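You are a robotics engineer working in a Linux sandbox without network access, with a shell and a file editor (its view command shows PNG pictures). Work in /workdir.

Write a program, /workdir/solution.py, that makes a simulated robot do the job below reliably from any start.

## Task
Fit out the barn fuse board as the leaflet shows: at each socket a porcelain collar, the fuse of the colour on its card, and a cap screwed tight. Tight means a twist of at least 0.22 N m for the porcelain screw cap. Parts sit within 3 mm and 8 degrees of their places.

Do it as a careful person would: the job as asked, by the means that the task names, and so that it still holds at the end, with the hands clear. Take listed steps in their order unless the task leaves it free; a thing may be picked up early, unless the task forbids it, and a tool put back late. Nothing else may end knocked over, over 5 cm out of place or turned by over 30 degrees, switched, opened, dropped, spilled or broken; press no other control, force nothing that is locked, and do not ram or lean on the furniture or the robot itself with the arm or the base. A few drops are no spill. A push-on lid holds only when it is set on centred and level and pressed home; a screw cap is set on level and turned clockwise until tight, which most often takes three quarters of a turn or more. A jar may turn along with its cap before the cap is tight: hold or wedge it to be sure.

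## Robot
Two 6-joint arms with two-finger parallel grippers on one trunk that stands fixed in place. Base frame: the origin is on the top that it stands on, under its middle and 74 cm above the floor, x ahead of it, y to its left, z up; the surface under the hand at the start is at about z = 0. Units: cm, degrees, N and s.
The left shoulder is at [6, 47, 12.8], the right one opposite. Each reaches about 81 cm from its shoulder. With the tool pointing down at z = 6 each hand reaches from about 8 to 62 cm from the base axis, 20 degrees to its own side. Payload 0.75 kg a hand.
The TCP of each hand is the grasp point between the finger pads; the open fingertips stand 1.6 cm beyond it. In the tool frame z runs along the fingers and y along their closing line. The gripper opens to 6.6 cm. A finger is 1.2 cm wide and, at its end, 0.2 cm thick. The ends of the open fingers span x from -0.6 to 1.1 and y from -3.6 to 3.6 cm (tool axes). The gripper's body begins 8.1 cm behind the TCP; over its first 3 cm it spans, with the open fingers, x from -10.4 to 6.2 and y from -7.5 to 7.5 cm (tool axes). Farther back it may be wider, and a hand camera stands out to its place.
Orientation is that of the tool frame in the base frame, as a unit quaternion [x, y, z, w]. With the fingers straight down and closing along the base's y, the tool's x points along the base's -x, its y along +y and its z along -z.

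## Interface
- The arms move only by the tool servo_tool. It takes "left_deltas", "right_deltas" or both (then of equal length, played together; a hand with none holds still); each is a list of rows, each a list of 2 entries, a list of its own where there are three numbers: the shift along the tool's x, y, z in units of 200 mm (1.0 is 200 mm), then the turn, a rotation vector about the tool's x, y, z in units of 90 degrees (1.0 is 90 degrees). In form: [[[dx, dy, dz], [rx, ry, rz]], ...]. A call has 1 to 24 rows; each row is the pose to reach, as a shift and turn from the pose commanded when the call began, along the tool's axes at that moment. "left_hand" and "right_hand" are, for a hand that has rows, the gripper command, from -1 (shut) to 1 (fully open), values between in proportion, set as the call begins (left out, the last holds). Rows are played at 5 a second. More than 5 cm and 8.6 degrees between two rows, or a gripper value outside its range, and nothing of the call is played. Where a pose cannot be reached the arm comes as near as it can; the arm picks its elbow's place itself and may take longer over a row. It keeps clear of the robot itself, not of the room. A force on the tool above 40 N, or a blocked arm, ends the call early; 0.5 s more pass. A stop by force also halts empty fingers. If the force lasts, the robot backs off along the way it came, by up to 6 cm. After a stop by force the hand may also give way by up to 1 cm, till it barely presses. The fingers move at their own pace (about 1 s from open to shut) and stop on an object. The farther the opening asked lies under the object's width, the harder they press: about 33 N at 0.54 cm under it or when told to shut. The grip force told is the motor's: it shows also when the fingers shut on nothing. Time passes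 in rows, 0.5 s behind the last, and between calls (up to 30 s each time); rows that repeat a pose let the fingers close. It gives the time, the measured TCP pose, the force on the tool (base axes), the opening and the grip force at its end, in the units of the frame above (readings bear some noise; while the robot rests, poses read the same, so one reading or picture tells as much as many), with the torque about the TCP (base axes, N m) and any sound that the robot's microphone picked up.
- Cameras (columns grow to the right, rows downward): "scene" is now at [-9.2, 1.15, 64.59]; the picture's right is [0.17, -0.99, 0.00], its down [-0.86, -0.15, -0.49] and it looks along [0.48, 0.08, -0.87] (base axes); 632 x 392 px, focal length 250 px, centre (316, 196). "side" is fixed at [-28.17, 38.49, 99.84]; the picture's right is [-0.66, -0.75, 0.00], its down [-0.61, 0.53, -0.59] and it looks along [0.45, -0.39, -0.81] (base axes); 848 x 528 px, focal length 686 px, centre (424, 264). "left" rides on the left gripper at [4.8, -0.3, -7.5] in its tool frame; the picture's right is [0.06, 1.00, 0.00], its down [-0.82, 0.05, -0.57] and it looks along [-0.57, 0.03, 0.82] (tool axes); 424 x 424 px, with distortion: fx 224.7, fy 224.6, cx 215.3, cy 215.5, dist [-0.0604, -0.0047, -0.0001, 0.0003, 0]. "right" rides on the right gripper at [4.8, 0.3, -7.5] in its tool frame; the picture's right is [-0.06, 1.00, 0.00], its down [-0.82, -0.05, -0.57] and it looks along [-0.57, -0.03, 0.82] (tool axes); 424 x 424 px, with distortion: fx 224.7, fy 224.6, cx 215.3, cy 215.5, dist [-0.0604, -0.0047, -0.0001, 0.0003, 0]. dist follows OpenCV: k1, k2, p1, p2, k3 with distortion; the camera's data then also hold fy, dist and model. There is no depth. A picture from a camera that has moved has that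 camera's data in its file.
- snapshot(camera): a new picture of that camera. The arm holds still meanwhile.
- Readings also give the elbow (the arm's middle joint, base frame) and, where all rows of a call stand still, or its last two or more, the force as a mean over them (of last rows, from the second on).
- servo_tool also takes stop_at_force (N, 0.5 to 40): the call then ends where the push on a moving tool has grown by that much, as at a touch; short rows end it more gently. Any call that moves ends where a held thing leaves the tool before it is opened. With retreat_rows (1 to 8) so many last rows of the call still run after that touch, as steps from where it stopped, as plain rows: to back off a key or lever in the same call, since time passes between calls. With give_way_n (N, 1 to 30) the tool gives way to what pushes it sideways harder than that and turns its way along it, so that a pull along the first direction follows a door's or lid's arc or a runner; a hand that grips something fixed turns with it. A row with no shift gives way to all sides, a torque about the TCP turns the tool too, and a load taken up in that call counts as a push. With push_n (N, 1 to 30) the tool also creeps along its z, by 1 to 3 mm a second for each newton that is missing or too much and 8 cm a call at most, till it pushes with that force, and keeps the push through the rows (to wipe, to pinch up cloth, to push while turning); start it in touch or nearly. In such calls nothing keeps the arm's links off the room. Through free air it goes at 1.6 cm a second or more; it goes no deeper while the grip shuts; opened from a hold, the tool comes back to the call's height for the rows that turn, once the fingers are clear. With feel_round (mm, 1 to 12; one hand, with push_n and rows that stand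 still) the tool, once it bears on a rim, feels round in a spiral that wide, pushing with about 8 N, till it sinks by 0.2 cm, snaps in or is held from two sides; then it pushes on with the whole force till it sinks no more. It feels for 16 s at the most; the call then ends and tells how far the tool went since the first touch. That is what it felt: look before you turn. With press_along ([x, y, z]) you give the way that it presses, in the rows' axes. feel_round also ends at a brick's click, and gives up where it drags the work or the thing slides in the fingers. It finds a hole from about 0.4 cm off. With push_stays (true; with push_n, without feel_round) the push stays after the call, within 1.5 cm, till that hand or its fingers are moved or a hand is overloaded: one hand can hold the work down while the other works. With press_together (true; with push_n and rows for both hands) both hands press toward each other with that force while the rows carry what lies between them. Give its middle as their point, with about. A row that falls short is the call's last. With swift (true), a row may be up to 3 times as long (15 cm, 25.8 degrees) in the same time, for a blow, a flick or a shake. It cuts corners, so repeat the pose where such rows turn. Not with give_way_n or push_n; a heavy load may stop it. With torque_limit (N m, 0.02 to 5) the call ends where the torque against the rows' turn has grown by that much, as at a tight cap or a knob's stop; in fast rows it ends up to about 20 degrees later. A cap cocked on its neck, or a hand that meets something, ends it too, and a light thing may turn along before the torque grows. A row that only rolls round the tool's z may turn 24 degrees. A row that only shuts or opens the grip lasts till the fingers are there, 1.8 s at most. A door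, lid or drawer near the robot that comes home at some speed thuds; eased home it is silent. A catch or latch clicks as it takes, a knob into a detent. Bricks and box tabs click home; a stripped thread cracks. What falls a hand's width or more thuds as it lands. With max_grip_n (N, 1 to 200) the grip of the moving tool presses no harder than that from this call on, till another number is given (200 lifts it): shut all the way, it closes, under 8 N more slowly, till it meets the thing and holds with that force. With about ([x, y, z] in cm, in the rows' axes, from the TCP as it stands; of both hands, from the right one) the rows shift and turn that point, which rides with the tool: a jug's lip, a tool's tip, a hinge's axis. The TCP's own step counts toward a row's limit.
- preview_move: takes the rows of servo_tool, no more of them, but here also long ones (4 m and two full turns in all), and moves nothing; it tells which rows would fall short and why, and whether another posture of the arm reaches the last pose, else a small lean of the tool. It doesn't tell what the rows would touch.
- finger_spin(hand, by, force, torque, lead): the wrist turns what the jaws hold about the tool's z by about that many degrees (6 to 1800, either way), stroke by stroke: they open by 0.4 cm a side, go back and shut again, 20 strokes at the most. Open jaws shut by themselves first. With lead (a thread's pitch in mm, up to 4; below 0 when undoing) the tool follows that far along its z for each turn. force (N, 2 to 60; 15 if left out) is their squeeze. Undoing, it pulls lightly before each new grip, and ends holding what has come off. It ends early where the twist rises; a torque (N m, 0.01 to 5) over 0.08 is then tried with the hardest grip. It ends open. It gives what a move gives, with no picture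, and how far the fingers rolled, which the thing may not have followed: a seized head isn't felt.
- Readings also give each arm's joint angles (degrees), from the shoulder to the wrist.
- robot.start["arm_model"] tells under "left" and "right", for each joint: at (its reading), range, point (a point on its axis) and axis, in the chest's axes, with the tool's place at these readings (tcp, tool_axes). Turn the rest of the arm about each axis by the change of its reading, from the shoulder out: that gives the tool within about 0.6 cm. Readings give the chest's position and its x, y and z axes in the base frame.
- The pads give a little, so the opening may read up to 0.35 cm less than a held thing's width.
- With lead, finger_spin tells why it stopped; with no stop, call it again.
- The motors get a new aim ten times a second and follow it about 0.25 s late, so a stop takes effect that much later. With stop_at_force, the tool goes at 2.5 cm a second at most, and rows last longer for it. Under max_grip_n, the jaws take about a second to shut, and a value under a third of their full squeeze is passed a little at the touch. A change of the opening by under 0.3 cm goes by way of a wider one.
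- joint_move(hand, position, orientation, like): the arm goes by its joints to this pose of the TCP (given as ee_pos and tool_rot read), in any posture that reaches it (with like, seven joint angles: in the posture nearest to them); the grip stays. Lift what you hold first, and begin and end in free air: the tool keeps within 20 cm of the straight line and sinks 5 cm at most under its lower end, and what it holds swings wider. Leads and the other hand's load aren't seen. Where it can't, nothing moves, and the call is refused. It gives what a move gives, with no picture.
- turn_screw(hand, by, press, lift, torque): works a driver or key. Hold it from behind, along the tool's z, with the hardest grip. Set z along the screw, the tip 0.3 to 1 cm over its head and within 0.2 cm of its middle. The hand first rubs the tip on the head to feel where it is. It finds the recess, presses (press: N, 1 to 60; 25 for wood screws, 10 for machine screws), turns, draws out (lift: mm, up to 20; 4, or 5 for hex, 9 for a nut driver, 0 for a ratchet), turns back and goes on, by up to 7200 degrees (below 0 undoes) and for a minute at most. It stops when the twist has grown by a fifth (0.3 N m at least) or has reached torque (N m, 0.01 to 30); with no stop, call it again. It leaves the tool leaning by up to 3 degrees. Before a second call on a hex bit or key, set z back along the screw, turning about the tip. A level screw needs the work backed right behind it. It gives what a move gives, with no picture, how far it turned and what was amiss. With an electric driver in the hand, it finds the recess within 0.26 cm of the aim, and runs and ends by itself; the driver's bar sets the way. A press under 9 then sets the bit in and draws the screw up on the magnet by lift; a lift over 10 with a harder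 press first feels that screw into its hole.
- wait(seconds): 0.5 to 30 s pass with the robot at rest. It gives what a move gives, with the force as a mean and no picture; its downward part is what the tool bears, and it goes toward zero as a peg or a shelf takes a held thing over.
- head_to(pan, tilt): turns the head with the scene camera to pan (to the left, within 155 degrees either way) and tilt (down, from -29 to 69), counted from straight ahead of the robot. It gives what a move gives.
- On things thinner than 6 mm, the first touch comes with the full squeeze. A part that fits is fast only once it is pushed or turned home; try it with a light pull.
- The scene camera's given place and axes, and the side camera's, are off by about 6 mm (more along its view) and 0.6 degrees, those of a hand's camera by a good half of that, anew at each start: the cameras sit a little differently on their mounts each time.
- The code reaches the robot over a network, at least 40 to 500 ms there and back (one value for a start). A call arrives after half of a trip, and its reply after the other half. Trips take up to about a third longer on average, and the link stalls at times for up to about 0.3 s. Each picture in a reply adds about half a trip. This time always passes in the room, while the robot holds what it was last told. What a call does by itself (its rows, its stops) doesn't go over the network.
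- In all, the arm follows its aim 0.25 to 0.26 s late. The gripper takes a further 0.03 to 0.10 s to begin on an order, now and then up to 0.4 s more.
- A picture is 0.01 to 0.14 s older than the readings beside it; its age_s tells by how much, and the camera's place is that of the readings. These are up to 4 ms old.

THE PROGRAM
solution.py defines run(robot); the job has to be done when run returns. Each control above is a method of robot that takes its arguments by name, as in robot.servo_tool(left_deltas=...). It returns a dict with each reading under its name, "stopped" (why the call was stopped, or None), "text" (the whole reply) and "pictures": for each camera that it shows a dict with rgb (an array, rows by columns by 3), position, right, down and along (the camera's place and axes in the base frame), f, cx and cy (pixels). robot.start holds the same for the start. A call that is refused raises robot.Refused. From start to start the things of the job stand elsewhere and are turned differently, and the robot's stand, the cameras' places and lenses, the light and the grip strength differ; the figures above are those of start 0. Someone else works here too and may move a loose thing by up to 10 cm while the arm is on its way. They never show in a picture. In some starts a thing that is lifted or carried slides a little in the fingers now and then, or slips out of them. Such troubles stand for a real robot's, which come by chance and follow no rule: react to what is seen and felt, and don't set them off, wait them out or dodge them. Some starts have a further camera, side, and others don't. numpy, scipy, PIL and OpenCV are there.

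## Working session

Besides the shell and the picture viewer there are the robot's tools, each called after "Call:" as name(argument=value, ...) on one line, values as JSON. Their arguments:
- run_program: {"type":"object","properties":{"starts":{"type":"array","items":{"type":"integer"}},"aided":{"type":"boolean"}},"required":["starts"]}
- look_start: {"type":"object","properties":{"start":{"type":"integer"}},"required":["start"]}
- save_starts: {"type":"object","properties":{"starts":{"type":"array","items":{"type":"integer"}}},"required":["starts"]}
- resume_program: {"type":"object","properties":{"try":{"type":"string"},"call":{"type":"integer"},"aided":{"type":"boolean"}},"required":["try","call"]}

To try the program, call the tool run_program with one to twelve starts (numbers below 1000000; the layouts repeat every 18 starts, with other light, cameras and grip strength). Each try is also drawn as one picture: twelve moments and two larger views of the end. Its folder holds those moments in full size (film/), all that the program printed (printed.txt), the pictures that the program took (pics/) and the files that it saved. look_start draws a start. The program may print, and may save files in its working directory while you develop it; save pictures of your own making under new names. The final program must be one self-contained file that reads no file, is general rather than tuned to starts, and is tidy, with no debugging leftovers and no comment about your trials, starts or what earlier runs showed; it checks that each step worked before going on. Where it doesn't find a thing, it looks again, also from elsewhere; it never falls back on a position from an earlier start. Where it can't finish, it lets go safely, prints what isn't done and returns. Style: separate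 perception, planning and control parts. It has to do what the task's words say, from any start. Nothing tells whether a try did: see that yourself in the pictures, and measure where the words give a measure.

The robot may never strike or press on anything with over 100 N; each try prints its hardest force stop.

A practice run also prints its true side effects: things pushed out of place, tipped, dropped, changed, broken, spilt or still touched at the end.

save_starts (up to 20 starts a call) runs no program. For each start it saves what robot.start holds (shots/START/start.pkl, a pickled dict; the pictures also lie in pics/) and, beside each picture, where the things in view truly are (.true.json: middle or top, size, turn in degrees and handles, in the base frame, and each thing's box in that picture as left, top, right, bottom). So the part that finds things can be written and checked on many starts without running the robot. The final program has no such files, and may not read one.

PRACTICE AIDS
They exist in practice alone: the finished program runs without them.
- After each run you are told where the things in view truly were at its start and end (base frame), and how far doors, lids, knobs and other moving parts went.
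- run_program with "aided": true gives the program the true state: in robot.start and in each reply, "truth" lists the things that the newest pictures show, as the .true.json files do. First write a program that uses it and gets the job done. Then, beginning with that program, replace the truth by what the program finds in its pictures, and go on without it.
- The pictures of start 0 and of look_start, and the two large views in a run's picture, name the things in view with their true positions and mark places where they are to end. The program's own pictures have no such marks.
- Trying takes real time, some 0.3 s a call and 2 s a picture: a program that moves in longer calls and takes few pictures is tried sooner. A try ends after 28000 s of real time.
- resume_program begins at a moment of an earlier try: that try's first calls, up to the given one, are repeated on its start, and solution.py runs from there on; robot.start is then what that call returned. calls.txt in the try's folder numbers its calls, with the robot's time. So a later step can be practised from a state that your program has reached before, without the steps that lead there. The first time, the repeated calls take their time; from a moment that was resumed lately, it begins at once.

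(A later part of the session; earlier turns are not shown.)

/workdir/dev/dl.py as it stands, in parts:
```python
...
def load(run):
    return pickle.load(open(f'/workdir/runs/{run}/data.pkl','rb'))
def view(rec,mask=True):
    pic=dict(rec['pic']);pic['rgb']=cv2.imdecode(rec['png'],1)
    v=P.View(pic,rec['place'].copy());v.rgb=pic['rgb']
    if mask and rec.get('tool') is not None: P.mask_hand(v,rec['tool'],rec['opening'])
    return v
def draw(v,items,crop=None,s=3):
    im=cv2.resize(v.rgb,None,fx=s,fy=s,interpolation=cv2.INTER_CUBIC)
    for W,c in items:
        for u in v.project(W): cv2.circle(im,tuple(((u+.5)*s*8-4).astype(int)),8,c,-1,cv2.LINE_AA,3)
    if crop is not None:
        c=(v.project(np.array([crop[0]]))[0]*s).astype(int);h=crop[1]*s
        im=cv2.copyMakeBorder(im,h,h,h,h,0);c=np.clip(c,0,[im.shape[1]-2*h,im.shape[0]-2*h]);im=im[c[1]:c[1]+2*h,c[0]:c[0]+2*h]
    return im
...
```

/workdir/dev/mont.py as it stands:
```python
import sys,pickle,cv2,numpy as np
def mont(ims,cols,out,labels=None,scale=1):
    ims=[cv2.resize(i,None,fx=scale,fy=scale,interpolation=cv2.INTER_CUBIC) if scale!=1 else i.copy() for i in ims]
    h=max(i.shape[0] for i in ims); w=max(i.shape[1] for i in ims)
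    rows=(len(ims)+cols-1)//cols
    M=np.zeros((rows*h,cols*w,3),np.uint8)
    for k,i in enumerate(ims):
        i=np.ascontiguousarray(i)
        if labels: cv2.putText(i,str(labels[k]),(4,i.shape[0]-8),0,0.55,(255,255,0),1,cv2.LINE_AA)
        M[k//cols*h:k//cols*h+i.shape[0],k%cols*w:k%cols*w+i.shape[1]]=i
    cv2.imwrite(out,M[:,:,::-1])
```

```bash
cd /workdir; cat src/g_job.py
```

```text
# ------------------------------------------------------------------- the job

HEAD_POSES = ((0, 63), (18, 58), (-18, 58), (0, 69), (0, 50))
# Views of the board for calibration: place along it, heading (both towards the arm's own side), pitch, range.
CALIBRATION_VIEWS = ((5, 0, 0, 23), (3, -35, 25, 19), (9, 30, 0, 16), (-3, -55, 28, 18), (8, 0, -14, 17),
                     (6, -70, 6, 16), (0, -20, 15, 15))
# Places (x, and y towards the arm's own side) over which a hand's camera looks for parts.
LOOKOUTS = ((45, 38), (46, 14), (26, 6), (14, 22))
TIGHT_TWIST = 0.42      # N m at the motor: the 0.22 N m that is asked, the wrist's friction and a margin
TRIES = 5


class Job:
    def __init__(self, robot):
        self.robot = robot
        self.calibration = Calibration({side: stated_mount(robot.start, side) for side in SIDES})
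        self.arms = {side: Arm(robot, side, self.calibration) for side in SIDES}
        self.bench = self.planner = None
        self.busy = None
        self.misses = []

    # Moving about

    def rest_joints(self, side):
        return joints_for(side, pose((27, SHOULDER[side][1], 22), pointing_down()))

    def travel(self, arm, q, opening=None):
        if q is None:
            raise Setback(f"the {arm.side} arm cannot reach there")
        if self.busy not in (None, arm):
            self.park()
        self.busy = arm
        way = self.planner.route(arm.side, arm.q, q, max(arm.opening, opening or 0), arm.held)
        arm.follow(way, **(arm.fingers(opening) if opening else {}))

    def travel_to(self, arm, tool, opening=None):
        self.travel(arm, self.calibration.joints(arm.side, tool), opening)

    def park(self):
        if self.busy:
            self.travel(self.busy, self.rest_joints(self.busy.side))
            self.busy = None

    def lift(self, arm, rise):
        arm.follow([self.planner.raised(arm.side, arm.q, arm.tool[2, 3] + rise * k / 3) for k in (1, 2, 3)], 1.5)

    # Looking

    def scene_view(self, head):
        self.robot.head_to(pan=head[0], tilt=head[1])
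        picture = self.robot.snapshot(camera="scene")["pictures"]["scene"]
        return View(picture, camera_pose(picture))

    def prepare(self):
        """Find the board and calibrate both arms on it."""
        for arm in self.arms.values():
            rest = chain(arm.side, self.rest_joints(arm.side)).tool
            arm.glide(shifted(rest, UP * max(0, arm.tool[2, 3] - rest[2, 3])), 2.0, **arm.fingers(FULL_OPENING))
        for head in HEAD_POSES:
            view = self.scene_view(head)
            if found := find_board(view):
                break
        else:
            raise Setback("the fuse board was not found")
        board, colours = found
        self.bench = Bench(board, colours, find_leaflet(view, board), find_block(view, board))
        self.planner = Planner(self.bench, self.calibration)
        self.calibration.expect_board(board)
        for arm in self.arms.values():
            self.calibrate(arm)
        self.bench.leaflet, self.bench.block = (None if place is None else self.bench.board @ inverse(board) @ place
                                                for place in (self.bench.leaflet, self.bench.block))

    def calibrate(self, arm):
        own, seen = np.sign(SHOULDER[arm.side][1]), 0
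        for along, heading, pitch, distance in CALIBRATION_VIEWS:
            turn = pointing_down(own * heading * DEG, pitch * DEG)
            sight = turn @ rot_y(-17 * DEG) @ UP
            eye = carry(self.bench.board, (-2.5, own * along, 3)) - sight * (distance if seen else 23)
            tool = pose(eye - turn @ self.calibration.mounts[arm.side][:3, 3], turn)
            q = self.planner.drawn_in(arm.side, tool)
            if q is None or self.planner.clearance(arm.side, [q], arm.opening, self.bench.solids())[0] < 2.5:
                continue
            self.travel(arm, q)
            picture = arm.picture()
            fingers = finger_fit(picture, self.calibration.mounts[arm.side], arm.opening)
            if fingers.support > 0.55:
                self.calibration.saw_fingers(arm.side, fingers)
            seen += self.see_board(arm, arm.view(picture), search=3.5 if seen < 4 else 1.5) is not None
        if seen < 3:
            raise Setback(f"the {arm.side} hand's camera did not find the board")

    def see_board(self, arm, view, search=0.0):
        """The board's pose as this view has it, or None if too little of it shows."""
        bench, expected = self.bench, self.bench.board
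        pivot = carry(expected, np.clip(carry(inverse(expected), arm.tool[:3, 3]), (-4, -12, 0), (0, 12, NECK_TOP)))

        def edges_for(eye):
            return board_edges(eye, bench.colours, bench.bare())

        start = expected
        if search:
            edges = board_edges(carry(inverse(expected), view.eye), bench.colours, bench.bare(), 1.0)
            steps = grid(span(search, 0.3), span(search, 0.3), [0], [0], [0], span(8 * DEG, 2.5 * DEG))
            places = np.array([nudged(expected, step, pivot) for step in steps])
            start = places[sweep(view, edges, places, 3.0).argmax()]
        fit = fit_edges(view, edges_for, start, pivot, doubt_of(1.0, 3 * DEG) if search else doubt_of(0.3, DEG),
                        solids=bench.solids(), reaches=(10, 7, 4, 3, 2, 2) if search else (5, 3, 2, 2))
        if fit.support < 0.5 or fit.count < 45:
            return None
        self.calibration.saw_board(arm.side, arm.q, view, fit, pivot)
        seen = inverse(view.place) @ fit.place
        view.place, bench.board = self.calibration.camera(arm.side, arm.q), self.calibration.board()
        prior = np.linalg.inv(doubt_of(0.1, 0.3 * DEG))
        step = np.linalg.solve(fit.information + prior,
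                               fit.information @ step_between(bench.board, view.place @ seen, pivot))
        return nudged(bench.board, step, pivot)

    def overviews(self):
        """Wide views of the bench: from the head, and then from the hands."""
        self.park()
        for index in range(len(HEAD_POSES)):
            view = self.scene_view(HEAD_POSES[(len(self.misses) + index) % len(HEAD_POSES)])
            align_on_board(view, self.bench)
            yield view
        for arm, (x, y) in itertools.product(self.arms.values(), LOOKOUTS):
            shoulder = SHOULDER[arm.side]
            spot = np.array([x, y * np.sign(shoulder[1]), 21])
            q = self.planner.drawn_in(arm.side, pose(spot, pointing_down(np.arctan2(*(spot - shoulder)[1::-1]), 15 * DEG)))
            if q is not None and self.planner.clearance(arm.side, [q], FULL_OPENING, self.bench.solids())[0] > 3:
                self.travel(arm, q, FULL_OPENING)
                yield arm.view()

    def survey(self):
        """List the loose parts; what a hand has looked for in vain counts for less."""
        found = []
        for view in self.overviews():
            for sureness, part in find_loose_parts(view, self.bench):
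                misses = sum(miss.sort == part.sort and np.linalg.norm(miss.middle - part.middle) < 2.5
                             for miss in self.misses)
                found.append((sureness * 0.6 ** misses, part))
            self.bench.loose, complete = surest_parts(found, self.bench.wanted())
            if complete:
                return

    def see_standing(self, view, part, reach):
        """Bring a standing part's place up to date, within reach of where it was thought to be."""
        spots = part.place[:2, 3] + grid(*[span(reach, 0.18)] * 2)
        solids = self.bench.solids(but_part=part)
        spots = spots[distance_to(solids, np.c_[spots, np.full(len(spots), 0.5)]) > 0]
        for _, fit in standing_parts(view, part.kind, part.colour, spots, solids, 2.0, 3):
            if fit.support > 0.55 and fit.count > 25 and (not part.colour or fuse_colour(view, fit.place) == part.colour):
                part.place = fit.place
                return
        self.misses.append(part)
        raise Setback(f"the {part} is not where it stood")

    def see_held(self, arm, view, solids=()):
        """Measure where the held part sits in the fingers."""
        held, tool = arm.held, arm.tool
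        doubt = doubt_of((0.4, 0.08, 0.4), np.array([1.5, 8, 1.5]) * DEG, tool[:3, :3])
        slides = grid(span(1.0, 0.2), [0], span(1.4, 0.2), [0], span(30 * DEG, 5 * DEG), [0])
        place = fit_part(view, held.moved(tool), carry(tool, UP), doubt,
                         slides @ np.kron(np.eye(2), tool[:3, :3].T), solids)
        if place is None or not arm.holds(held.kind):
            raise Setback(f"the {held} is not seen in the fingers")
        held.place = inverse(tool) @ place

    def see_fitted(self, arm, socket, part):
        """Where a part that was let go at a socket is, in the socket's frame; part.place is brought up to date."""
        view = arm.view()
        solids = self.bench.solids(but_part=part)
        steps = grid(span(0.6, 0.2), span(0.6, 0.2), np.arange(-1.2, 3.3, 0.2), [0], [0], [0])
        place = fit_part(view, part, part.middle, doubt_of((0.2, 0.2, 0.6), 3 * DEG), steps, solids)
        if place is None:
            raise Setback(f"the {part} is not seen at its socket")
        part.place = place
        return inverse(self.bench.socket(socket)) @ place

    def aim(self, arm, socket):
        """Look at the held part and the board; gives the socket's pose."""
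        view = arm.view()
        self.see_held(arm, view, self.bench.fixed_solids())
        mask_part(view, arm.held.moved(arm.tool))
        board = self.see_board(arm, view)
        return (self.bench.board if board is None else board) @ pose((0, SOCKET_Y[socket], 0))

    # Handling

    def pick(self, part, choose):
        """Take hold of a part and lift it; choose gives the stance for the part as it stands."""
        kind = part.kind
        for _ in range(3):
            stance, planned = choose(), part.place
            if stance is None:
                raise Setback(f"no hand can take the {part} where it is")
            arm, grip = self.arms[stance.side], inverse(pose(planned[:3, 3])) @ stance.tool
            self.travel_to(arm, shifted(stance.tool, UP * hover_rise(kind)), OPENING[kind])
            self.see_standing(arm.view(), part, 3.5)
            if np.linalg.norm((part.place - planned)[:2, 3]) < 1.0:
                break
        else:
            raise Setback(f"the {part} does not stay in one place")
        goal = pose(part.place[:3, 3]) @ grip
        arm.settle(shifted(goal, UP * (hover_rise(kind) - 1.2)), UP, 0.2, 0.3, 2)
        arm.settle(shifted(goal, UP * 0.3), UP, 0.2, 0.3, 1)
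        self.see_standing(arm.view(), part, 0.9)
        arm.settle(pose(part.place[:3, 3]) @ grip, UP, 0.12, 0.12, 4)
        arm.grip(0)
        if not arm.holds(kind):
            raise Setback(f"the fingers did not close on the {part}")
        self.bench.loose.remove(part)
        arm.held = Part(kind, spun_like(inverse(arm.tool) @ part.place, inverse(grip_on(kind, 0))), part.colour)
        arm.held.place[1, 3] = 0
        self.lift(arm, hover_rise(kind))
        self.see_held(arm, arm.view())
        return arm

    def let_go(self, arm):
        """Ease the push, open the fingers and lift them clear; gives the part where it was left."""
        arm.glide(shifted(arm.tool, UP * 0.03), learn=False)
        part, arm.held = arm.held.moved(arm.tool), None
        arm.grip(2 * RADIUS[part.kind] + 1.2)
        self.lift(arm, hover_rise(part.kind) - 0.8)
        return part

    def put_down(self, arm, spots):
        """Stand the held part on the first of the spots that the hand can get to."""
        held = arm.held
        stances = next(filter(None, (self.planner.spot_stances(arm.side, held, inverse(held.place), spot)
                                     for spot in spots)), None)
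        if stances is None:
            raise Setback(f"there is no place to put the {held} down")
        spot = stances[0].tool @ held.place
        self.travel_to(arm, shifted(stances[0].tool, UP * hover_rise(held.kind)))
        self.see_held(arm, arm.view())
        arm.settle(shifted(spot, UP * 0.4) @ inverse(held.place), held.place[:3, 3], 0.2, 0.2, 2)
        arm.glide(shifted(spot, UP * -0.35) @ inverse(held.place), 0.25, learn=False)
        part = self.let_go(arm)
        self.bench.loose.append(part)
        self.see_standing(arm.view(), part, 1.5)
        return part

    def press_in(self, arm, axis, height):
        """Lower the held part's foot along the socket's axis; tells whether it got down to the height."""
        def tool_at(offset):
            return shifted(axis, offset) @ inverse(arm.held.place)

        def down():
            return (arm.tool @ arm.held.place)[2, 3] - axis[2, 3] < height + 0.25

        arm.glide(tool_at(UP * (height - 0.45)), 0.25, learn=False)
        for radius in (0.25, 0.45):
            if not down():
                stuck = (arm.tool @ arm.held.place)[2, 3] - axis[2, 3]
                ring = arc(UP * max(height - 0.45, stuck - 0.6), radius, np.arange(9) * np.pi / 4, UP).points
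                way = [self.calibration.joints(arm.side, tool_at(offset)) for offset in (*ring, UP * (height - 0.45))]
                arm.follow([q for q in way if q is not None] or [arm.q], 0.2, learn=False)
        return down()

    def insert(self, arm, socket):
        """Set the held part on its seat, let go of it and check that it is there."""
        held, kind = arm.held, arm.held.kind
        stances = self.planner.socket_stances(arm.side, kind, inverse(held.place), socket)
        if not stances:
            raise Setback(f"the {held} cannot be set on its socket as it is held")
        facing = stances[0].tool @ held.place
        self.travel_to(arm, shifted(spun_like(self.bench.socket(socket), facing), UP * (RIM[kind] + 1.4)) @ inverse(held.place))
        for _ in range(4):
            for rise, across in ((0.5, 0.12), (0.35, 0.07)):
                axis = spun_like(self.aim(arm, socket), facing)
                arm.settle(shifted(axis, UP * (RIM[kind] + rise)) @ inverse(held.place), held.place[:3, 3], across, 0.2, 4)
            stages = [SEAT[kind]] if kind == "collar" else [RIM[kind] - 0.8, SEAT[kind]]
            if all(self.press_in(arm, axis, height) for height in stages):
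                break
            self.lift(arm, RIM[kind] + 0.8 - (arm.tool @ held.place)[2, 3])
        else:
            raise Setback(f"the {held} does not go onto its socket")
        part = self.let_go(arm)
        part.place = self.bench.socket(socket, SEAT[kind])
        seen = self.see_fitted(arm, socket, part)
        if np.linalg.norm(seen[:2, 3]) > 0.5 or abs(seen[2, 3] - SEAT[kind]) > 0.45 or seen[2, 2] < np.cos(9 * DEG):
            raise Setback(f"the {part} is not on its seat")
        self.bench.fitted[socket][kind] = Part(kind, self.bench.socket(socket, SEAT[kind]), part.colour)

    def fit(self, kind, socket):
        """Bring a part to its socket, by way of a spot on the bench if no hand can do it in one go."""
        parts = [part for part in self.bench.loose if part.sort == self.bench.sort_for(kind, socket)]
        if not parts:
            raise Setback(f"no {kind} for this socket was found")
        stances = [self.planner.pick_for_socket(part, socket) for part in parts]
        cost, part = min(((stance.cost if stance else np.inf, part) for stance, part in zip(stances, parts)),
                         key=lambda entry: entry[0])
        relay = self.planner.relay(part, socket) if cost > 7 else None
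        if relay and relay[0].cost + 3 < cost:
            spot = relay[1]
            arm = self.pick(part, lambda: self.planner.pick_for_spot(part, spot))
            part = self.put_down(arm, [spot])
        self.insert(self.pick(part, lambda: self.planner.pick_for_socket(part, socket)), socket)

    def tighten(self, socket):
        """Screw a cap down stroke by stroke, until it takes the twist and is seen to be home."""
        plan, cap = self.planner.screwing(socket), self.bench.fitted[socket]["cap"]
        arm, opening = self.arms[plan.side], 2 * RADIUS["cap"] + 1.5
        self.travel(arm, self.planner.on_cap(plan, cap, hover_rise("cap") - 0.5), opening)
        for _ in range(3 + int(5 * 2 * np.pi / (plan.last - plan.first))):
            height = self.see_fitted(arm, socket, cap)[2, 3]
            arm.settle(self.calibration.tool(arm.side, self.planner.on_cap(plan, cap, 0)), UP, 0.1, 0.2, 4)
            arm.grip(0)
            if not arm.holds("cap"):
                raise Setback("the fingers did not close on the cap")
            if height > SEAT["cap"] - 0.2:
                arm.glide(shifted(arm.tool, UP * -0.3), learn=False)
            tight = self.turn_cap(arm, plan.last)
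            arm.send([np.r_[arm.sent[:5], arm.q[5]]])
            arm.grip(opening)
            if tight:
                self.lift(arm, hover_rise("cap") - 0.8)
                cap.place = self.bench.socket(socket, CAP_HOME)
                if self.see_fitted(arm, socket, cap)[2, 3] > CAP_HOME + 0.4:
                    raise Setback("the cap jams before it is home")
                self.bench.tight.add(socket)
                return
            arm.roll(plan.first - arm.q[5], 20 * DEG)
        raise Setback("the cap does not get tight")

    def turn_cap(self, arm, last):
        """Turn the gripped cap until the wrist is at the angle last, or the cap is tight; tells whether it is."""
        while last - arm.q[5] > 12 * DEG:
            if arm.roll(last - 6 * DEG - arm.q[5], 6 * DEG, THREAD_PITCH, torque_limit=0.2):
                return False
            stopped_at = arm.q[5]
            for _ in range(12):
                arm.send([arm.sent + np.r_[np.zeros(5), DEG]] * 3)
                if arm.twist > TIGHT_TWIST:
                    return True
                if arm.q[5] > stopped_at + 6 * DEG:
                    break
            else:
                raise Setback("the wrist does not turn")
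        return False

    # Going through the job

    def recover(self):
        """Get the hand empty and clear of things after a setback, and look over the bench again."""
        arm = self.busy
        if arm:
            arm.grip(0 if arm.held else min(FULL_OPENING, arm.opening + 1.2))
            if arm.held and not arm.holds(arm.held.kind):
                arm.held = None
            self.lift(arm, max(1.0, 13 - arm.tool[2, 3]))
            if arm.held:
                here = arm.tool[:2, 3]
                spots = self.planner.free_spots(arm.held, lambda spots: np.linalg.norm(spots - here, axis=1))
                self.put_down(arm, itertools.islice(spots, 25))
        self.survey()

    def attempt(self, step, *arguments):
        for _ in range(TRIES):
            try:
                step(*arguments)
                return
            except Setback as setback:
                print(f"Setback: {setback}.")
            self.recover()

    def work(self):
        bench = self.bench
        for index, kind in enumerate(KINDS):
            self.survey()
            supply = np.mean([part.place[1, 3] for part in bench.loose if part.kind == kind] or [0])
            for socket in sorted(SOCKETS, key=lambda socket: -abs(bench.socket(socket)[1, 3] - supply)):
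                if len(bench.fitted[socket]) == index:
                    self.attempt(self.fit, kind, socket)
                if "cap" in bench.fitted[socket]:
                    self.attempt(self.tighten, socket)

    def undone(self):
        if self.bench is None:
            return ["the whole board"]
        lacking = [f"the {kind} at the {self.bench.colours[socket]} card"
                   for socket in SOCKETS for kind in KINDS if kind not in self.bench.fitted[socket]]
        return lacking + [f"tightening at the {self.bench.colours[socket]} card"
                          for socket in SOCKETS if socket not in self.bench.tight]


def run(robot):
    job = Job(robot)
    try:
        job.prepare()
        job.work()
        job.park()
    except (Setback, robot.Refused) as trouble:
        print(f"Given up: {trouble}.")
    undone = job.undone()
    print("Not done: " + "; ".join(undone) if undone else "All four sockets are fitted out and their caps are tight.")
```

```bash
cd /workdir; cat dev/harness.py dev/dl.py dev/stub.py dev/build.py; ls; ls tries | tail -30
```

```text
"""development only: logs what the program sees and does"""
import sys,pickle,time,os,traceback,numpy as np,cv2
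np.set_printoptions(precision=2,suppress=True,linewidth=200)
class Spy:
    def __init__(s,robot): s._r=robot;s.start=robot.start;s.Refused=robot.Refused;s.n=0;s.clock=0;s.truth=None;s.last=None
    def __getattr__(s,k):
        f=getattr(s._r,k)
        def g(**kw):
            r=f(**kw);s.n+=1;s.clock=r.get('clock',s.clock)
            if k=='snapshot': s.truth=r.get('truth')
            if r.get('stopped') or k in('finger_spin',) or 'out of reach' in r['text']: log('REPLY',k,r.get('stopped'),[l for l in r['text'].split('\n') if not l.startswith(('left_','right_','chest','head','clock'))])
            return r
        return g
F=None;SPY=None;DATA=[];CUR={}
def log(*a): print(f'[{SPY.n} {SPY.clock:.0f}s]',*a,file=F,flush=True)
def install(P,robot):
    global F,SPY
    F=open('log.txt','w');SPY=Spy(robot);os.makedirs('ov',exist_ok=True)
    def pr(*a): log('PRINT',*a);print(*a) if not str(a[0]).startswith('  ') else None
    P.print=pr
    vi=P.View.__init__
    def init(s,picture,place):
        vi(s,picture,place);s.pic=picture
    P.View.__init__=init
    av=P.Arm.view
    def view(s,picture=None):
        v=av(s,picture);v.name=f'{SPY.n:04d}';v.ov=cv2.resize(v.pic['rgb'],None,fx=2,fy=2,interpolation=cv2.INTER_CUBIC);v.rec=dict(n=SPY.n,side=s.side,q=s.q.copy(),opening=s.opening,place=v.place.copy(),tool=s.tool,held=s.held and (s.held.kind,s.held.colour,s.held.place.copy()),pic={k:x for k,x in v.pic.items() if k!='rgb'},png=cv2.imencode('.png',v.pic['rgb'])[1],fits=[],truth=SPY.truth,caller=sys._getframe(1).f_code.co_name);DATA.append(v.rec)
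        cv2.imwrite(f'ov/{v.name}.jpg',v.ov[:,:,::-1]);return v
    P.Arm.view=view
    fe=P.fit_edges
    def fit(view,edges_for,start,pivot,doubt,*a,**k):
        f=fe(view,edges_for,start,pivot,doubt,*a,**k);who=sys._getframe(1).f_code.co_name
        if hasattr(view,'ov'):
            E=edges_for(P.carry(P.inverse(f.place),view.eye));W=P.carry(f.place,E.points);W=W[view.shows(W)];W=W[~view.hidden(W,k.get('solids',()))] if len(W) else W
            for u in view.project(W): cv2.circle(view.ov,tuple(((u+.5)*16-4).astype(int)),9,(255,0,255) if 'board' in who else (0,255,255) if f.support>.5 else (255,0,0),-1,cv2.LINE_AA,3)
            cv2.imwrite(f'ov/{view.name}.jpg',view.ov[:,:,::-1]);view.rec['fits'].append((who,P.inverse(view.place)@f.place,f.support,f.count))
            d=P.step_between(start,f.place,pivot);log('fit',who,f'sup {f.support:.2f} n {f.count}',d[:3],np.degrees(d[3:]).round(1))
        elif who=='finger_fit': log('fingers',f'sup {f.support:.2f}',f.place[:3,3])
        return f
    P.fit_edges=fit
    fo=P.Arm.follow
    def follow(s,w,*a,**k):
        q0=s.q.copy();t0=s.tool;fo(s,w,*a,**k);g=s.calibration.tool(s.side,w[-1]);e=P.step_between(g,s.tool,g[:3,3])
        log('  move',s.side[0],f'{np.linalg.norm(g[:3,3]-t0[:3,3]):.2f} to',g[:3,3].round(1),'err',e[:3],'dq',np.degrees(w[-1]-q0),'eq',np.degrees(s.q-w[-1]))
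    P.Arm.follow=follow
    gr=P.Arm.grip
    def grip(s,o,*a,**k):
        r=gr(s,o,*a,**k);log('grip',o,'->',s.opening,s.reply[s.side+'_grip_force']);return r
    P.Arm.grip=grip
    se=P.Setback.__init__
    def sinit(s,*a):
        se(s,*a);log('SETBACK',a,[f.name for f in traceback.extract_stack()[-5:-1]])
    P.Setback.__init__=sinit
    def wrap(cls,name,after=None):
        f=getattr(cls,name)
        def g(s,*a,**k):
            if after is None: log('STEP',name,*[(str(x),x.place[:3,3].round(1)) if isinstance(x,P.Part) else getattr(x,'side',x) for x in a if not callable(x) and not isinstance(x,np.ndarray)])
            r=f(s,*a,**k)
            if after: log(name.upper(),*after(s,a,r))
            return r
        setattr(cls,name,g)
    for n in ('fit','pick','insert','tighten','recover','survey'): wrap(P.Job,n)
    def tr(p):
        T=[t for t in SPY.truth or [] if {'cap':'screw cap','fuse':'cartridge','collar':'collar'}[p.kind] in t['name']]
        t=min(T,key=lambda t:np.linalg.norm(p.middle-t['centre']),default=None);return t and (t['centre'],t.get('tilt'))
    tilt=lambda pl:np.degrees(pl[:2,2]).round(1)
    wrap(P.Job,'put_down',lambda s,a,r:(r.place[:3,3],))
    wrap(P.Job,'survey',lambda s,a,r:([(p.sort[:3],*p.place[:2,3].round().astype(int).tolist()) for p in s.bench.loose],))
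    wrap(P.Job,'see_fitted',lambda s,a,r:(str(a[2]),r[:3,3],tilt(r),tr(a[2])))
    wrap(P.Job,'see_held',lambda s,a,r:(str(a[0].held),a[0].held.place[:3,3],tilt(a[0].held.place),'world',a[0].held.moved(a[0].tool).middle,tilt(a[0].tool@a[0].held.place),tr(a[0].held.moved(a[0].tool))))
    wrap(P.Job,'press_in',lambda s,a,r:(r,round(a[2],2),(a[0].tool@a[0].held.place)[:3,3]-a[1][:3,3],a[0].reply[a[0].side+'_contact_force']))
    wrap(P.Arm,'roll',lambda s,a,r:(r,round(np.degrees(s.q[5])),s.tool[:3,3],s.reply[s.side+'_contact_force'],round(s.twist,2)))
    wrap(P.Job,'turn_cap',lambda s,a,r:(r,round(np.degrees(a[0].q[5]),1),round(a[0].twist,2)))
    wrap(P.Planner,'pick_for_socket',lambda s,a,r:(str(a[0]),r and (r.side,round(r.cost,1),round(np.degrees(P.angle_between(r.tool[:3,2],-P.UP))))))
    ji=P.Job.__init__
    def jinit(s,r):
        ji(s,r);CUR['job']=s
    P.Job.__init__=jinit
    sv=P.Job.scene_view
    def scene_view(s,head):
        v=sv(s,head);DATA.append(dict(n=SPY.n,side='scene',place=v.place.copy(),pic={k:x for k,x in v.pic.items() if k!='rgb'},png=cv2.imencode('.png',v.pic['rgb'])[1],fits=[],truth=SPY.truth,held=None,caller='scene'));return v
    P.Job.scene_view=scene_view
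    return SPY
def finish(job=None):
    pickle.dump(dict(data=DATA,state=job and job.calibration.state,mounts=job and job.calibration.mounts,colours=job and job.bench and job.bench.colours),open('data.pkl','wb'))
    if job: log('state',job.calibration.state[:3],[(np.degrees(job.calibration.arm_state(s,None)[:8]),job.calibration.arm_state(s,None)[8:11]) for s in ('left','right')])
def main(P,robot):
    r=install(P,robot)
    try: P.run(r)
    except Exception: log(traceback.format_exc());print(traceback.format_exc()[-500:])
    finish(CUR.get('job'))
import sys,pickle,numpy as np,cv2,importlib
sys.path.insert(0,'/workdir/dev')
import build;build.build()
import prog as P
from mont import mont
np.set_printoptions(precision=2,suppress=True,linewidth=200)
def load(run):
    return pickle.load(open(f'/workdir/runs/{run}/data.pkl','rb'))
def view(rec,mask=True):
    pic=dict(rec['pic']);pic['rgb']=cv2.imdecode(rec['png'],1)
    v=P.View(pic,rec['place'].copy());v.rgb=pic['rgb']
    if mask and rec.get('tool') is not None: P.mask_hand(v,rec['tool'],rec['opening'])
    return v
def draw(v,items,crop=None,s=3):
    im=cv2.resize(v.rgb,None,fx=s,fy=s,interpolation=cv2.INTER_CUBIC)
    for W,c in items:
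        for u in v.project(W): cv2.circle(im,tuple(((u+.5)*s*8-4).astype(int)),8,c,-1,cv2.LINE_AA,3)
    if crop is not None:
        c=(v.project(np.array([crop[0]]))[0]*s).astype(int);h=crop[1]*s
        im=cv2.copyMakeBorder(im,h,h,h,h,0);c=np.clip(c,0,[im.shape[1]-2*h,im.shape[0]-2*h]);im=im[c[1]:c[1]+2*h,c[0]:c[0]+2*h]
    return im
def pe(v,kind,colour,place): return P.carry(place,P.part_edges(kind,colour,P.carry(P.inverse(place),v.eye)).points)
import sys; sys.path.insert(0,'/workdir/dev')
import prog as P, harness as H
def run(robot): H.main(P,robot)
import glob
def build(path='/workdir/dev/prog.py'):
    open(path,'w').write(''.join(open(f).read() for f in sorted(glob.glob('/workdir/src/*.py'))))
if __name__=='__main__': build()
dev
pics
runs
shots
solution.py
src
start0
vls: cannot access 'tries': No such file or directory
```

```bash
cd /workdir; ls runs | tail -12; for r in runs/012_*; do echo $r; ls $r; grep -c . $r/log.txt; done; grep -E "SEE_FITTED|SETBACK" runs/012_start0/log.txt | head -60
```

```text
008_start5
008_start8
009_start0
010_start0
011_start0
011_start1
011_start2
011_start3
012_start0
012_start13
012_start16
012_start4
runs/012_start0
calls.txt
data.pkl
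film
film.png
log.txt
ov
pics
printed.txt
solution.py
2633
runs/012_start13
calls.txt
data.pkl
film
film.png
log.txt
ov
pics
printed.txt
solution.py
846
runs/012_start16
calls.txt
data.pkl
film
film.png
log.txt
ov
pics
printed.txt
solution.py
845
runs/012_start4
calls.txt
data.pkl
film
film.png
log.txt
ov
pics
printed.txt
solution.py
464
[65 152s] SEE_FITTED collar [-0.13 -0.05  4.73] [-3.9  1.2] ([25.0, -6.1, 4.8], 0)
[65 152s] SETBACK ('the collar is not on its seat',) ['g', 'fit', 'g', 'insert']
[157 354s] SETBACK ('the collar does not go onto its socket',) ['g', 'fit', 'g', 'insert']
[253 571s] SETBACK ('the collar does not go onto its socket',) ['g', 'fit', 'g', 'insert']
[345 776s] SETBACK ('the collar does not go onto its socket',) ['g', 'fit', 'g', 'insert']
[440 991s] SETBACK ('the collar does not go onto its socket',) ['g', 'fit', 'g', 'insert']
[504 1138s] SEE_FITTED collar [-0.04 -0.01  4.14] [-1.4  0.7] ([25.0, 1.3, 4.8], 0)
[526 1175s] SEE_FITTED collar [-0.04 -0.01  4.15] [-1.6  0.7] ([25.0, 8.6, 4.8], 0)
[548 1210s] SEE_FITTED collar [0.02 0.05 4.17] [-0.4  0.3] ([25.1, 16.1, 4.8], 0)
[600 1329s] SEE_FITTED red fuse [ 0.11 -0.33  2.15] [-2.6  3.9] ([25.0, 1.3, 4.7], 0)
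[623 1369s] SEE_FITTED green fuse [-0.16 -0.35  2.27] [0.7 4.5] ([25.0, 16.1, 4.7], 0)
[646 1404s] SEE_FITTED blue fuse [0.03 0.09 2.23] [-1.9 -1.6] ([25.0, 8.6, 4.7], 0)
[701 1540s] SEE_FITTED cap [-0.11  0.05  5.29] [-0.8  0. ] ([25.0, 16.1, 7.0], 0)
[704 1548s] SEE_FITTED cap [ 0.02 -0.18  5.44] [-0.1 -1. ] ([25.0, 16.1, 7.0], 0)
[714 1575s] SETBACK ('the cap is not seen at its socket',) ['g', 'tighten', 'g', 'see_fitted']
[736 1644s] SETBACK ('the cap is not seen at its socket',) ['g', 'tighten', 'g', 'see_fitted']
[768 1745s] SETBACK ('the cap is not seen at its socket',) ['g', 'tighten', 'g', 'see_fitted']
[790 1819s] SETBACK ('the cap is not seen at its socket',) ['g', 'tighten', 'g', 'see_fitted']
[812 1891s] SETBACK ('the cap is not seen at its socket',) ['g', 'tighten', 'g', 'see_fitted']
[855 1999s] SEE_FITTED cap [-0.1  -0.02  5.26] [-0.9  0.1] ([25.0, 8.7, 7.0], 0)
[860 2016s] SEE_FITTED cap [-0.08 -0.    5.37] [-0.7  0.3] ([25.0, 8.7, 7.0], 0)
[872 2037s] SEE_FITTED cap [-0.08  0.05  5.19] [-1.2  0. ] ([25.0, 8.7, 6.9], 0)
[881 2055s] SEE_FITTED cap [-0.06  0.04  4.99] [-0.7  0.2] ([25.0, 8.7, 6.7], 0)
[888 2069s] SEE_FITTED cap [-0.07  0.04  4.88] [-0.7  0.1] ([25.0, 8.7, 6.6], 0)
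[896 2085s] SEE_FITTED cap [-0.09  0.05  4.74] [-0.4 -0.1] ([25.0, 8.7, 6.5], 0)
[907 2103s] SEE_FITTED cap [-0.1   0.05  4.58] [-0.6  0.1] ([25.0, 8.7, 6.3], 0)
[916 2120s] SEE_FITTED cap [-0.09  0.06  4.43] [-0.6  0.2] ([25.0, 8.7, 6.2], 0)
[924 2135s] SEE_FITTED cap [-0.06  0.04  4.32] [-0.8  0. ] ([25.0, 8.7, 6.0], 0)
[939 2157s] SEE_FITTED cap [ 0.09 -0.02  4.22] [0.4 0.8] ([25.0, 8.7, 5.9], 0)
[964 2201s] SEE_FITTED cap [-0.12 -0.    5.36] [-0.6  0.2] ([25.0, 1.3, 7.0], 0)
[969 2217s] SEE_FITTED cap [-0.02 -0.25  5.34] [-0.3 -0.9] ([25.0, 1.3, 7.0], 0)
[981 2246s] SETBACK ('the cap is not seen at its socket',) ['g', 'tighten', 'g', 'see_fitted']
[1014 2350s] SEE_FITTED cap [-0.05 -0.23  5.01] [ 0.1 -1.1] ([25.0, 1.3, 6.7], 0)
[1026 2378s] SETBACK ('the cap is not seen at its socket',) ['g', 'tighten', 'g', 'see_fitted']
[1059 2480s] SETBACK ('the cap is not seen at its socket',) ['g', 'tighten', 'g', 'see_fitted']
[1092 2582s] SEE_FITTED cap [ 0.01 -0.24  4.8 ] [-0.8 -1.9] ([25.0, 1.3, 6.4], 0)
[1104 2612s] SETBACK ('the cap is not seen at its socket',) ['g', 'tighten', 'g', 'see_fitted']
[1137 2708s] SETBACK ('the cap is not seen at its socket',) ['g', 'tighten', 'g', 'see_fitted']
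```

View /workdir/start0/pics/000_scene.png

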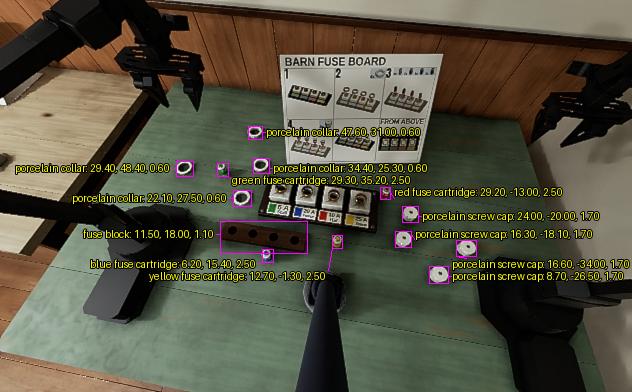

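```bash
cd /workdir; cat dev/mont.py; for r in 0 4 13 16; do grep -E "SEE_FITTED (collar|[a-z]+ fuse)|PRESS_IN" runs/012_start$r/log.txt | head -40; echo; done
```

```text
import sys,pickle,cv2,numpy as np
def mont(ims,cols,out,labels=None,scale=1):
    ims=[cv2.resize(i,None,fx=scale,fy=scale,interpolation=cv2.INTER_CUBIC) if scale!=1 else i.copy() for i in ims]
    h=max(i.shape[0] for i in ims); w=max(i.shape[1] for i in ims)
    rows=(len(ims)+cols-1)//cols
    M=np.zeros((rows*h,cols*w,3),np.uint8)
    for k,i in enumerate(ims):
        i=np.ascontiguousarray(i)
        if labels: cv2.putText(i,str(labels[k]),(4,i.shape[0]-8),0,0.55,(255,255,0),1,cv2.LINE_AA)
        M[k//cols*h:k//cols*h+i.shape[0],k%cols*w:k%cols*w+i.shape[1]]=i
    cv2.imwrite(out,M[:,:,::-1])
[61 148s] PRESS_IN True 4.17 [-0.18 -0.01  4.37] [-3.5, 7.7, 3.4]
[65 152s] SEE_FITTED collar [-0.13 -0.05  4.73] [-3.9  1.2] ([25.0, -6.1, 4.8], 0)
[120 284s] PRESS_IN False 4.17 [ 0.15 -0.31  5.28] [4.0, -11.5, 9.9]
[134 309s] PRESS_IN False 4.17 [ 0.48 -0.17  5.28] [5.2, -12.5, 6.4]
[146 331s] PRESS_IN False 4.17 [ 0.05 -0.42  5.29] [2.5, -10.1, 7.4]
[156 352s] PRESS_IN False 4.17 [ 0.08 -0.29  5.32] [3.0, -8.3, 8.4]
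[220 506s] PRESS_IN False 4.17 [ 0.13 -0.22  5.29] [3.4, -8.6, 9.7]
[232 529s] PRESS_IN False 4.17 [ 0.06 -0.27  5.3 ] [2.4, -9.0, 8.9]
[243 550s] PRESS_IN False 4.17 [ 0.13 -0.35  5.32] [1.4, -9.5, 7.8]
[252 570s] PRESS_IN False 4.17 [ 0.23 -0.29  5.31] [3.3, -8.7, 7.2]
[313 713s] PRESS_IN False 4.17 [0.09 0.1  5.16] [-2.0, -5.2, 26.0]
[322 731s] PRESS_IN False 4.17 [0.09 0.1  5.14] [-3.7, -6.2, 25.7]
[332 752s] PRESS_IN False 4.17 [0.1  0.16 5.2 ] [-3.0, -7.3, 26.5]
[344 774s] PRESS_IN False 4.17 [0.06 0.05 5.24] [-4.6, -10.2, 29.4]
[407 924s] PRESS_IN False 4.17 [ 0.52 -0.27  5.31] [2.5, -4.6, 7.1]
[419 947s] PRESS_IN False 4.17 [-0.   -0.42  5.25] [4.1, -9.2, 9.2]
[429 968s] PRESS_IN False 4.17 [ 0.03 -0.42  5.34] [2.0, -7.4, 8.9]
[439 989s] PRESS_IN False 4.17 [ 0.21 -0.46  5.28] [1.2, -3.8, 17.2]
[500 1133s] PRESS_IN True 4.17 [-0.12  0.    4.24] [-2.0, 3.5, 15.2]
[504 1138s] SEE_FITTED collar [-0.04 -0.01  4.14] [-1.4  0.7] ([25.0, 1.3, 4.8], 0)
[522 1170s] PRESS_IN True 4.17 [-0.1  -0.07  4.12] [-1.3, 3.4, 14.5]
[526 1175s] SEE_FITTED collar [-0.04 -0.01  4.15] [-1.6  0.7] ([25.0, 8.6, 4.8], 0)
[544 1205s] PRESS_IN True 4.17 [-0.08  0.06  4.15] [-5.3, 5.8, 22.2]
[548 1210s] SEE_FITTED collar [0.02 0.05 4.17] [-0.4  0.3] ([25.1, 16.1, 4.8], 0)
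[595 1321s] PRESS_IN True 4.43 [ 0.07 -0.03  4.19] [-1.4, -4.3, 1.0]
[596 1324s] PRESS_IN True 2.15 [ 0.1  -0.    2.11] [-0.3, 1.4, 3.5]
[600 1329s] SEE_FITTED red fuse [ 0.11 -0.33  2.15] [-2.6  3.9] ([25.0, 1.3, 4.7], 0)
[618 1361s] PRESS_IN True 4.43 [0.02 0.07 3.94] [0.6, 0.5, 2.2]
[619 1364s] PRESS_IN True 2.15 [0.07 0.04 2.16] [-1.7, 1.4, 16.9]
[623 1369s] SEE_FITTED green fuse [-0.16 -0.35  2.27] [0.7 4.5] ([25.0, 16.1, 4.7], 0)
[641 1396s] PRESS_IN True 4.43 [-0.08 -0.18  3.98] [0.8, -1.6, 2.8]
[642 1399s] PRESS_IN True 2.15 [ 0.07 -0.04  2.2 ] [-0.5, 2.3, 15.2]
[646 1404s] SEE_FITTED blue fuse [0.03 0.09 2.23] [-1.9 -1.6] ([25.0, 8.6, 4.7], 0)
[696 1533s] PRESS_IN True 6.4 [ 0.07 -0.03  6.09] [0.4, -1.5, 2.6]
[697 1536s] PRESS_IN True 5.28 [ 0.12 -0.2   5.33] [-3.7, 1.4, 13.5]
[850 1992s] PRESS_IN True 6.4 [0.03 0.04 6.  ] [5.5, 18.1, 0.5]
[851 1994s] PRESS_IN True 5.28 [0.04 0.06 5.41] [-2.8, -3.6, 6.2]
[959 2194s] PRESS_IN True 6.4 [-0.05 -0.07  5.83] [1.6, 3.2, 2.3]
[960 2196s] PRESS_IN True 5.28 [-0.13  0.02  5.35] [1.5, 3.8, 11.8]

[66 160s] PRESS_IN False 4.17 [-0.    0.01  4.54] [1.4, -7.5, 6.8]
[73 169s] PRESS_IN True 4.17 [-0.01  0.07  4.03] [-1.6, 1.0, 10.6]
[77 174s] SEE_FITTED collar [-0.06  0.05  4.14] [ 0.2 -0.4] ([25.1, -11.1, 4.8], 0)
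[97 208s] PRESS_IN True 4.17 [-0.06 -0.01  4.18] [-0.8, 1.0, 13.1]
[101 213s] SEE_FITTED collar [-0.03 -0.07  4.09] [-0.7  0.3] ([25.0, -3.8, 4.8], 0)
[116 240s] PRESS_IN True 4.17 [-0.06  0.02  4.18] [-0.9, 0.9, 15.7]
[120 246s] SEE_FITTED collar [-0.02 -0.01  4.12] [-0.8  0.8] ([25.0, 3.7, 4.8], 0)
[142 281s] PRESS_IN True 4.17 [-0.    0.01  4.1 ] [-2.3, 2.5, 16.3]
[146 286s] SEE_FITTED collar [-0.02 -0.02  4.11] [-0.4  0.8] ([25.0, 11.0, 4.8], 0)
[285 542s] PRESS_IN True 4.43 [-0.03 -0.02  4.33] [1.5, -1.8, 2.3]
[286 545s] PRESS_IN True 2.15 [ 0.07 -0.04  2.14] [0.2, -0.8, 4.0]
[290 550s] SEE_FITTED red fuse [-0.03 -0.13  2.13] [-0.2  0.6] ([25.0, -3.7, 4.7], 0)

[56 127s] PRESS_IN True 4.17 [-0.09 -0.    4.14] [-1.4, 2.5, 10.3]
[60 132s] SEE_FITTED collar [-0.02 -0.12  4.09] [-0.1 -0.3] ([30.0, -6.2, 4.8], 0)
[83 166s] PRESS_IN True 4.17 [-0.    0.04  4.14] [0.0, 1.0, 11.5]
[87 170s] SEE_FITTED collar [-0.05 -0.02  4.09] [-0.2  0.9] ([30.0, 1.3, 4.8], 0)
[106 197s] PRESS_IN True 4.17 [-0.05  0.13  4.16] [-2.4, 5.8, 15.8]
[110 202s] SEE_FITTED collar [-0.09  0.06  4.15] [-1.   0.6] ([30.0, 8.7, 4.8], 0)
[131 228s] PRESS_IN True 4.17 [-0.04  0.06  4.2 ] [-2.6, 4.3, 13.0]
[135 234s] SEE_FITTED collar [-0.04 -0.02  4.16] [-1.2  0.8] ([30.0, 16.0, 4.8], 0)
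[159 273s] PRESS_IN True 4.43 [-0.06  0.08  3.81] [0.5, -1.3, 2.0]
[160 276s] PRESS_IN True 2.15 [ 0.12 -0.    2.18] [1.2, -3.5, 12.4]
[164 281s] SEE_FITTED yellow fuse [-0.09 -0.08  2.15] [0.1 0.5] ([30.0, -6.1, 4.7], 0)
[181 312s] PRESS_IN True 4.43 [ 0.11 -0.08  4.07] [3.5, 6.7, 0.5]
[182 315s] PRESS_IN True 2.15 [0.15 0.07 2.16] [0.6, 3.2, 15.0]
[186 320s] SEE_FITTED red fuse [0.17 0.16 2.23] [-2.5 -1.5] ([30.0, 1.3, 4.7], 0)
[207 358s] PRESS_IN True 4.43 [-0.02  0.16  4.09] [-0.1, -0.5, 2.7]
[208 361s] PRESS_IN True 2.15 [0.18 0.01 2.07] [0.9, 0.1, 8.6]
[212 365s] SEE_FITTED green fuse [ 0.1  -0.48  2.19] [-2.3  6.5] ([30.0, 16.1, 4.7], 0)
[228 390s] PRESS_IN True 4.43 [-0.08  0.05  4.11] [-0.5, -0.7, 3.4]
[229 393s] PRESS_IN True 2.15 [ 0.06 -0.    2.22] [1.1, -2.0, 12.9]
[233 397s] SEE_FITTED blue fuse [-0.11  0.1   2.25] [-0.8 -0.8] ([29.9, 8.7, 4.7], 0)
[257 445s] PRESS_IN True 6.4 [ 0.02 -0.02  5.82] [0.6, -0.7, 2.8]
[258 446s] PRESS_IN True 5.28 [-0.08  0.04  5.14] [-3.6, 2.7, 13.8]
[356 671s] PRESS_IN True 6.4 [-0.02  0.02  5.69] [1.5, 3.2, -2.3]
[357 673s] PRESS_IN True 5.28 [-0.06  0.02  5.27] [4.3, 12.6, 5.2]
[470 911s] PRESS_IN True 6.4 [-0.06  0.    5.72] [1.3, 1.6, 1.9]
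[471 913s] PRESS_IN True 5.28 [-0.18  0.02  5.36] [3.0, 8.0, 6.5]
[549 1097s] PRESS_IN True 6.4 [ 0.03 -0.01  5.82] [-0.4, 0.8, 1.1]
[550 1099s] PRESS_IN True 5.28 [-0.04  0.09  5.28] [-1.4, -0.5, 14.4]

[58 141s] PRESS_IN True 4.17 [0.02 0.06 4.11] [-3.5, 7.6, 5.0]
[62 146s] SEE_FITTED collar [-0.06 -0.01  4.09] [-0.2  0.1] ([40.0, -11.2, 4.8], 0)
[84 188s] PRESS_IN False 4.17 [0.03 0.   4.44] [8.2, -10.6, 2.8]
[96 202s] PRESS_IN True 4.17 [0.01 0.05 4.12] [-2.2, 2.8, 14.2]
[100 206s] SEE_FITTED collar [-0.03 -0.01  4.13] [-0.4  0.2] ([40.0, -3.8, 4.8], 0)
[117 236s] PRESS_IN True 4.17 [0.02 0.01 4.14] [2.1, -3.7, 15.7]
[121 241s] SEE_FITTED collar [-0.03 -0.02  4.11] [-1.3  0.9] ([40.1, 3.7, 4.8], 0)
[141 274s] PRESS_IN True 4.17 [0.08 0.01 4.21] [-0.9, 1.3, 8.8]
[145 279s] SEE_FITTED collar [-0.06  0.01  4.13] [-1.1  0.9] ([40.0, 11.1, 4.8], 0)
[167 322s] PRESS_IN True 4.43 [-0.14  0.2   4.02] [0.1, 1.3, 2.2]
[168 326s] PRESS_IN True 2.15 [0.04 0.   2.17] [-2.9, -2.1, 8.3]
[172 330s] SEE_FITTED yellow fuse [-0.12  0.07  2.12] [ 1.1 -0.6] ([40.0, -11.1, 4.7], 0)
[193 362s] PRESS_IN True 4.43 [ 0.13 -0.04  4.05] [9.0, 11.4, 0.3]
[194 366s] PRESS_IN True 2.15 [0.09 0.   2.16] [2.0, 0.1, 11.5]
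[198 370s] SEE_FITTED red fuse [0.05 0.08 2.16] [-1.5 -1.4] ([39.9, -3.7, 4.7], 0)
[218 405s] PRESS_IN True 4.43 [ 0.06 -0.25  4.54] [8.1, -9.7, 1.7]
[219 408s] PRESS_IN True 2.15 [ 0.08 -0.06  2.2 ] [4.3, -3.8, 14.5]
[223 413s] SEE_FITTED blue fuse [ 0.12 -0.01  2.18] [-1.5 -0.8] ([40.0, 3.6, 4.7], 0)
[238 436s] PRESS_IN True 4.43 [0.06 0.03 4.05] [0.5, -0.8, 2.1]
[239 439s] PRESS_IN True 2.15 [ 0.16 -0.02  2.07] [-0.8, 1.3, 4.3]
[243 444s] SEE_FITTED green fuse [-0.01  0.25  2.22] [-1.7 -1.8] ([39.9, 11.1, 4.7], 0)
[265 488s] PRESS_IN True 6.4 [ 0.02 -0.14  5.92] [-7.4, -11.5, -3.1]
[266 490s] PRESS_IN True 5.28 [ 0.14 -0.    5.31] [-0.3, 0.2, 3.2]
[380 749s] PRESS_IN True 6.4 [ 0.13 -0.05  6.  ] [10.9, 15.8, 0.7]
[381 751s] PRESS_IN True 5.28 [0.14 0.08 5.38] [9.2, 13.4, 1.8]
[474 967s] PRESS_IN True 6.4 [-0.14 -0.02  5.55] [-6.8, -7.4, -1.2]
[475 969s] PRESS_IN True 5.28 [-0.12 -0.01  5.31] [6.1, 9.9, 1.8]
[575 1190s] PRESS_IN True 6.4 [0.05 0.03 5.9 ] [-0.7, -0.7, 1.6]
[576 1192s] PRESS_IN True 5.28 [0.11 0.05 5.35] [0.5, -0.6, 12.7]
```

```bash
cd /workdir; cat > dev/t_seat.py <<'E'
from dl import *
ims=[];labs=[]
for run in ('012_start0','012_start4','012_start13','012_start16'):
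    D=load(run)
    recs=[r for r in D['data'] if r['caller']=='see_fitted']
    for r in recs[:4]:
        v=view(r)
        f=[x for x in r['fits'] if x[0]=='fit_part']
        pl=v.place@f[0][1]
        ims.append(cv2.resize(draw(v,[],(pl[:3,3]+[0,0,.5],75),3),(400,400)));labs.append(f"{run[9:]} {r['n']} {f[0][2]:.2f} {f[0][3]}")
mont(ims,4,'/workdir/v/seat.png',labs)
E
cd dev && python t_seat.py
```

```text
(no output)
```

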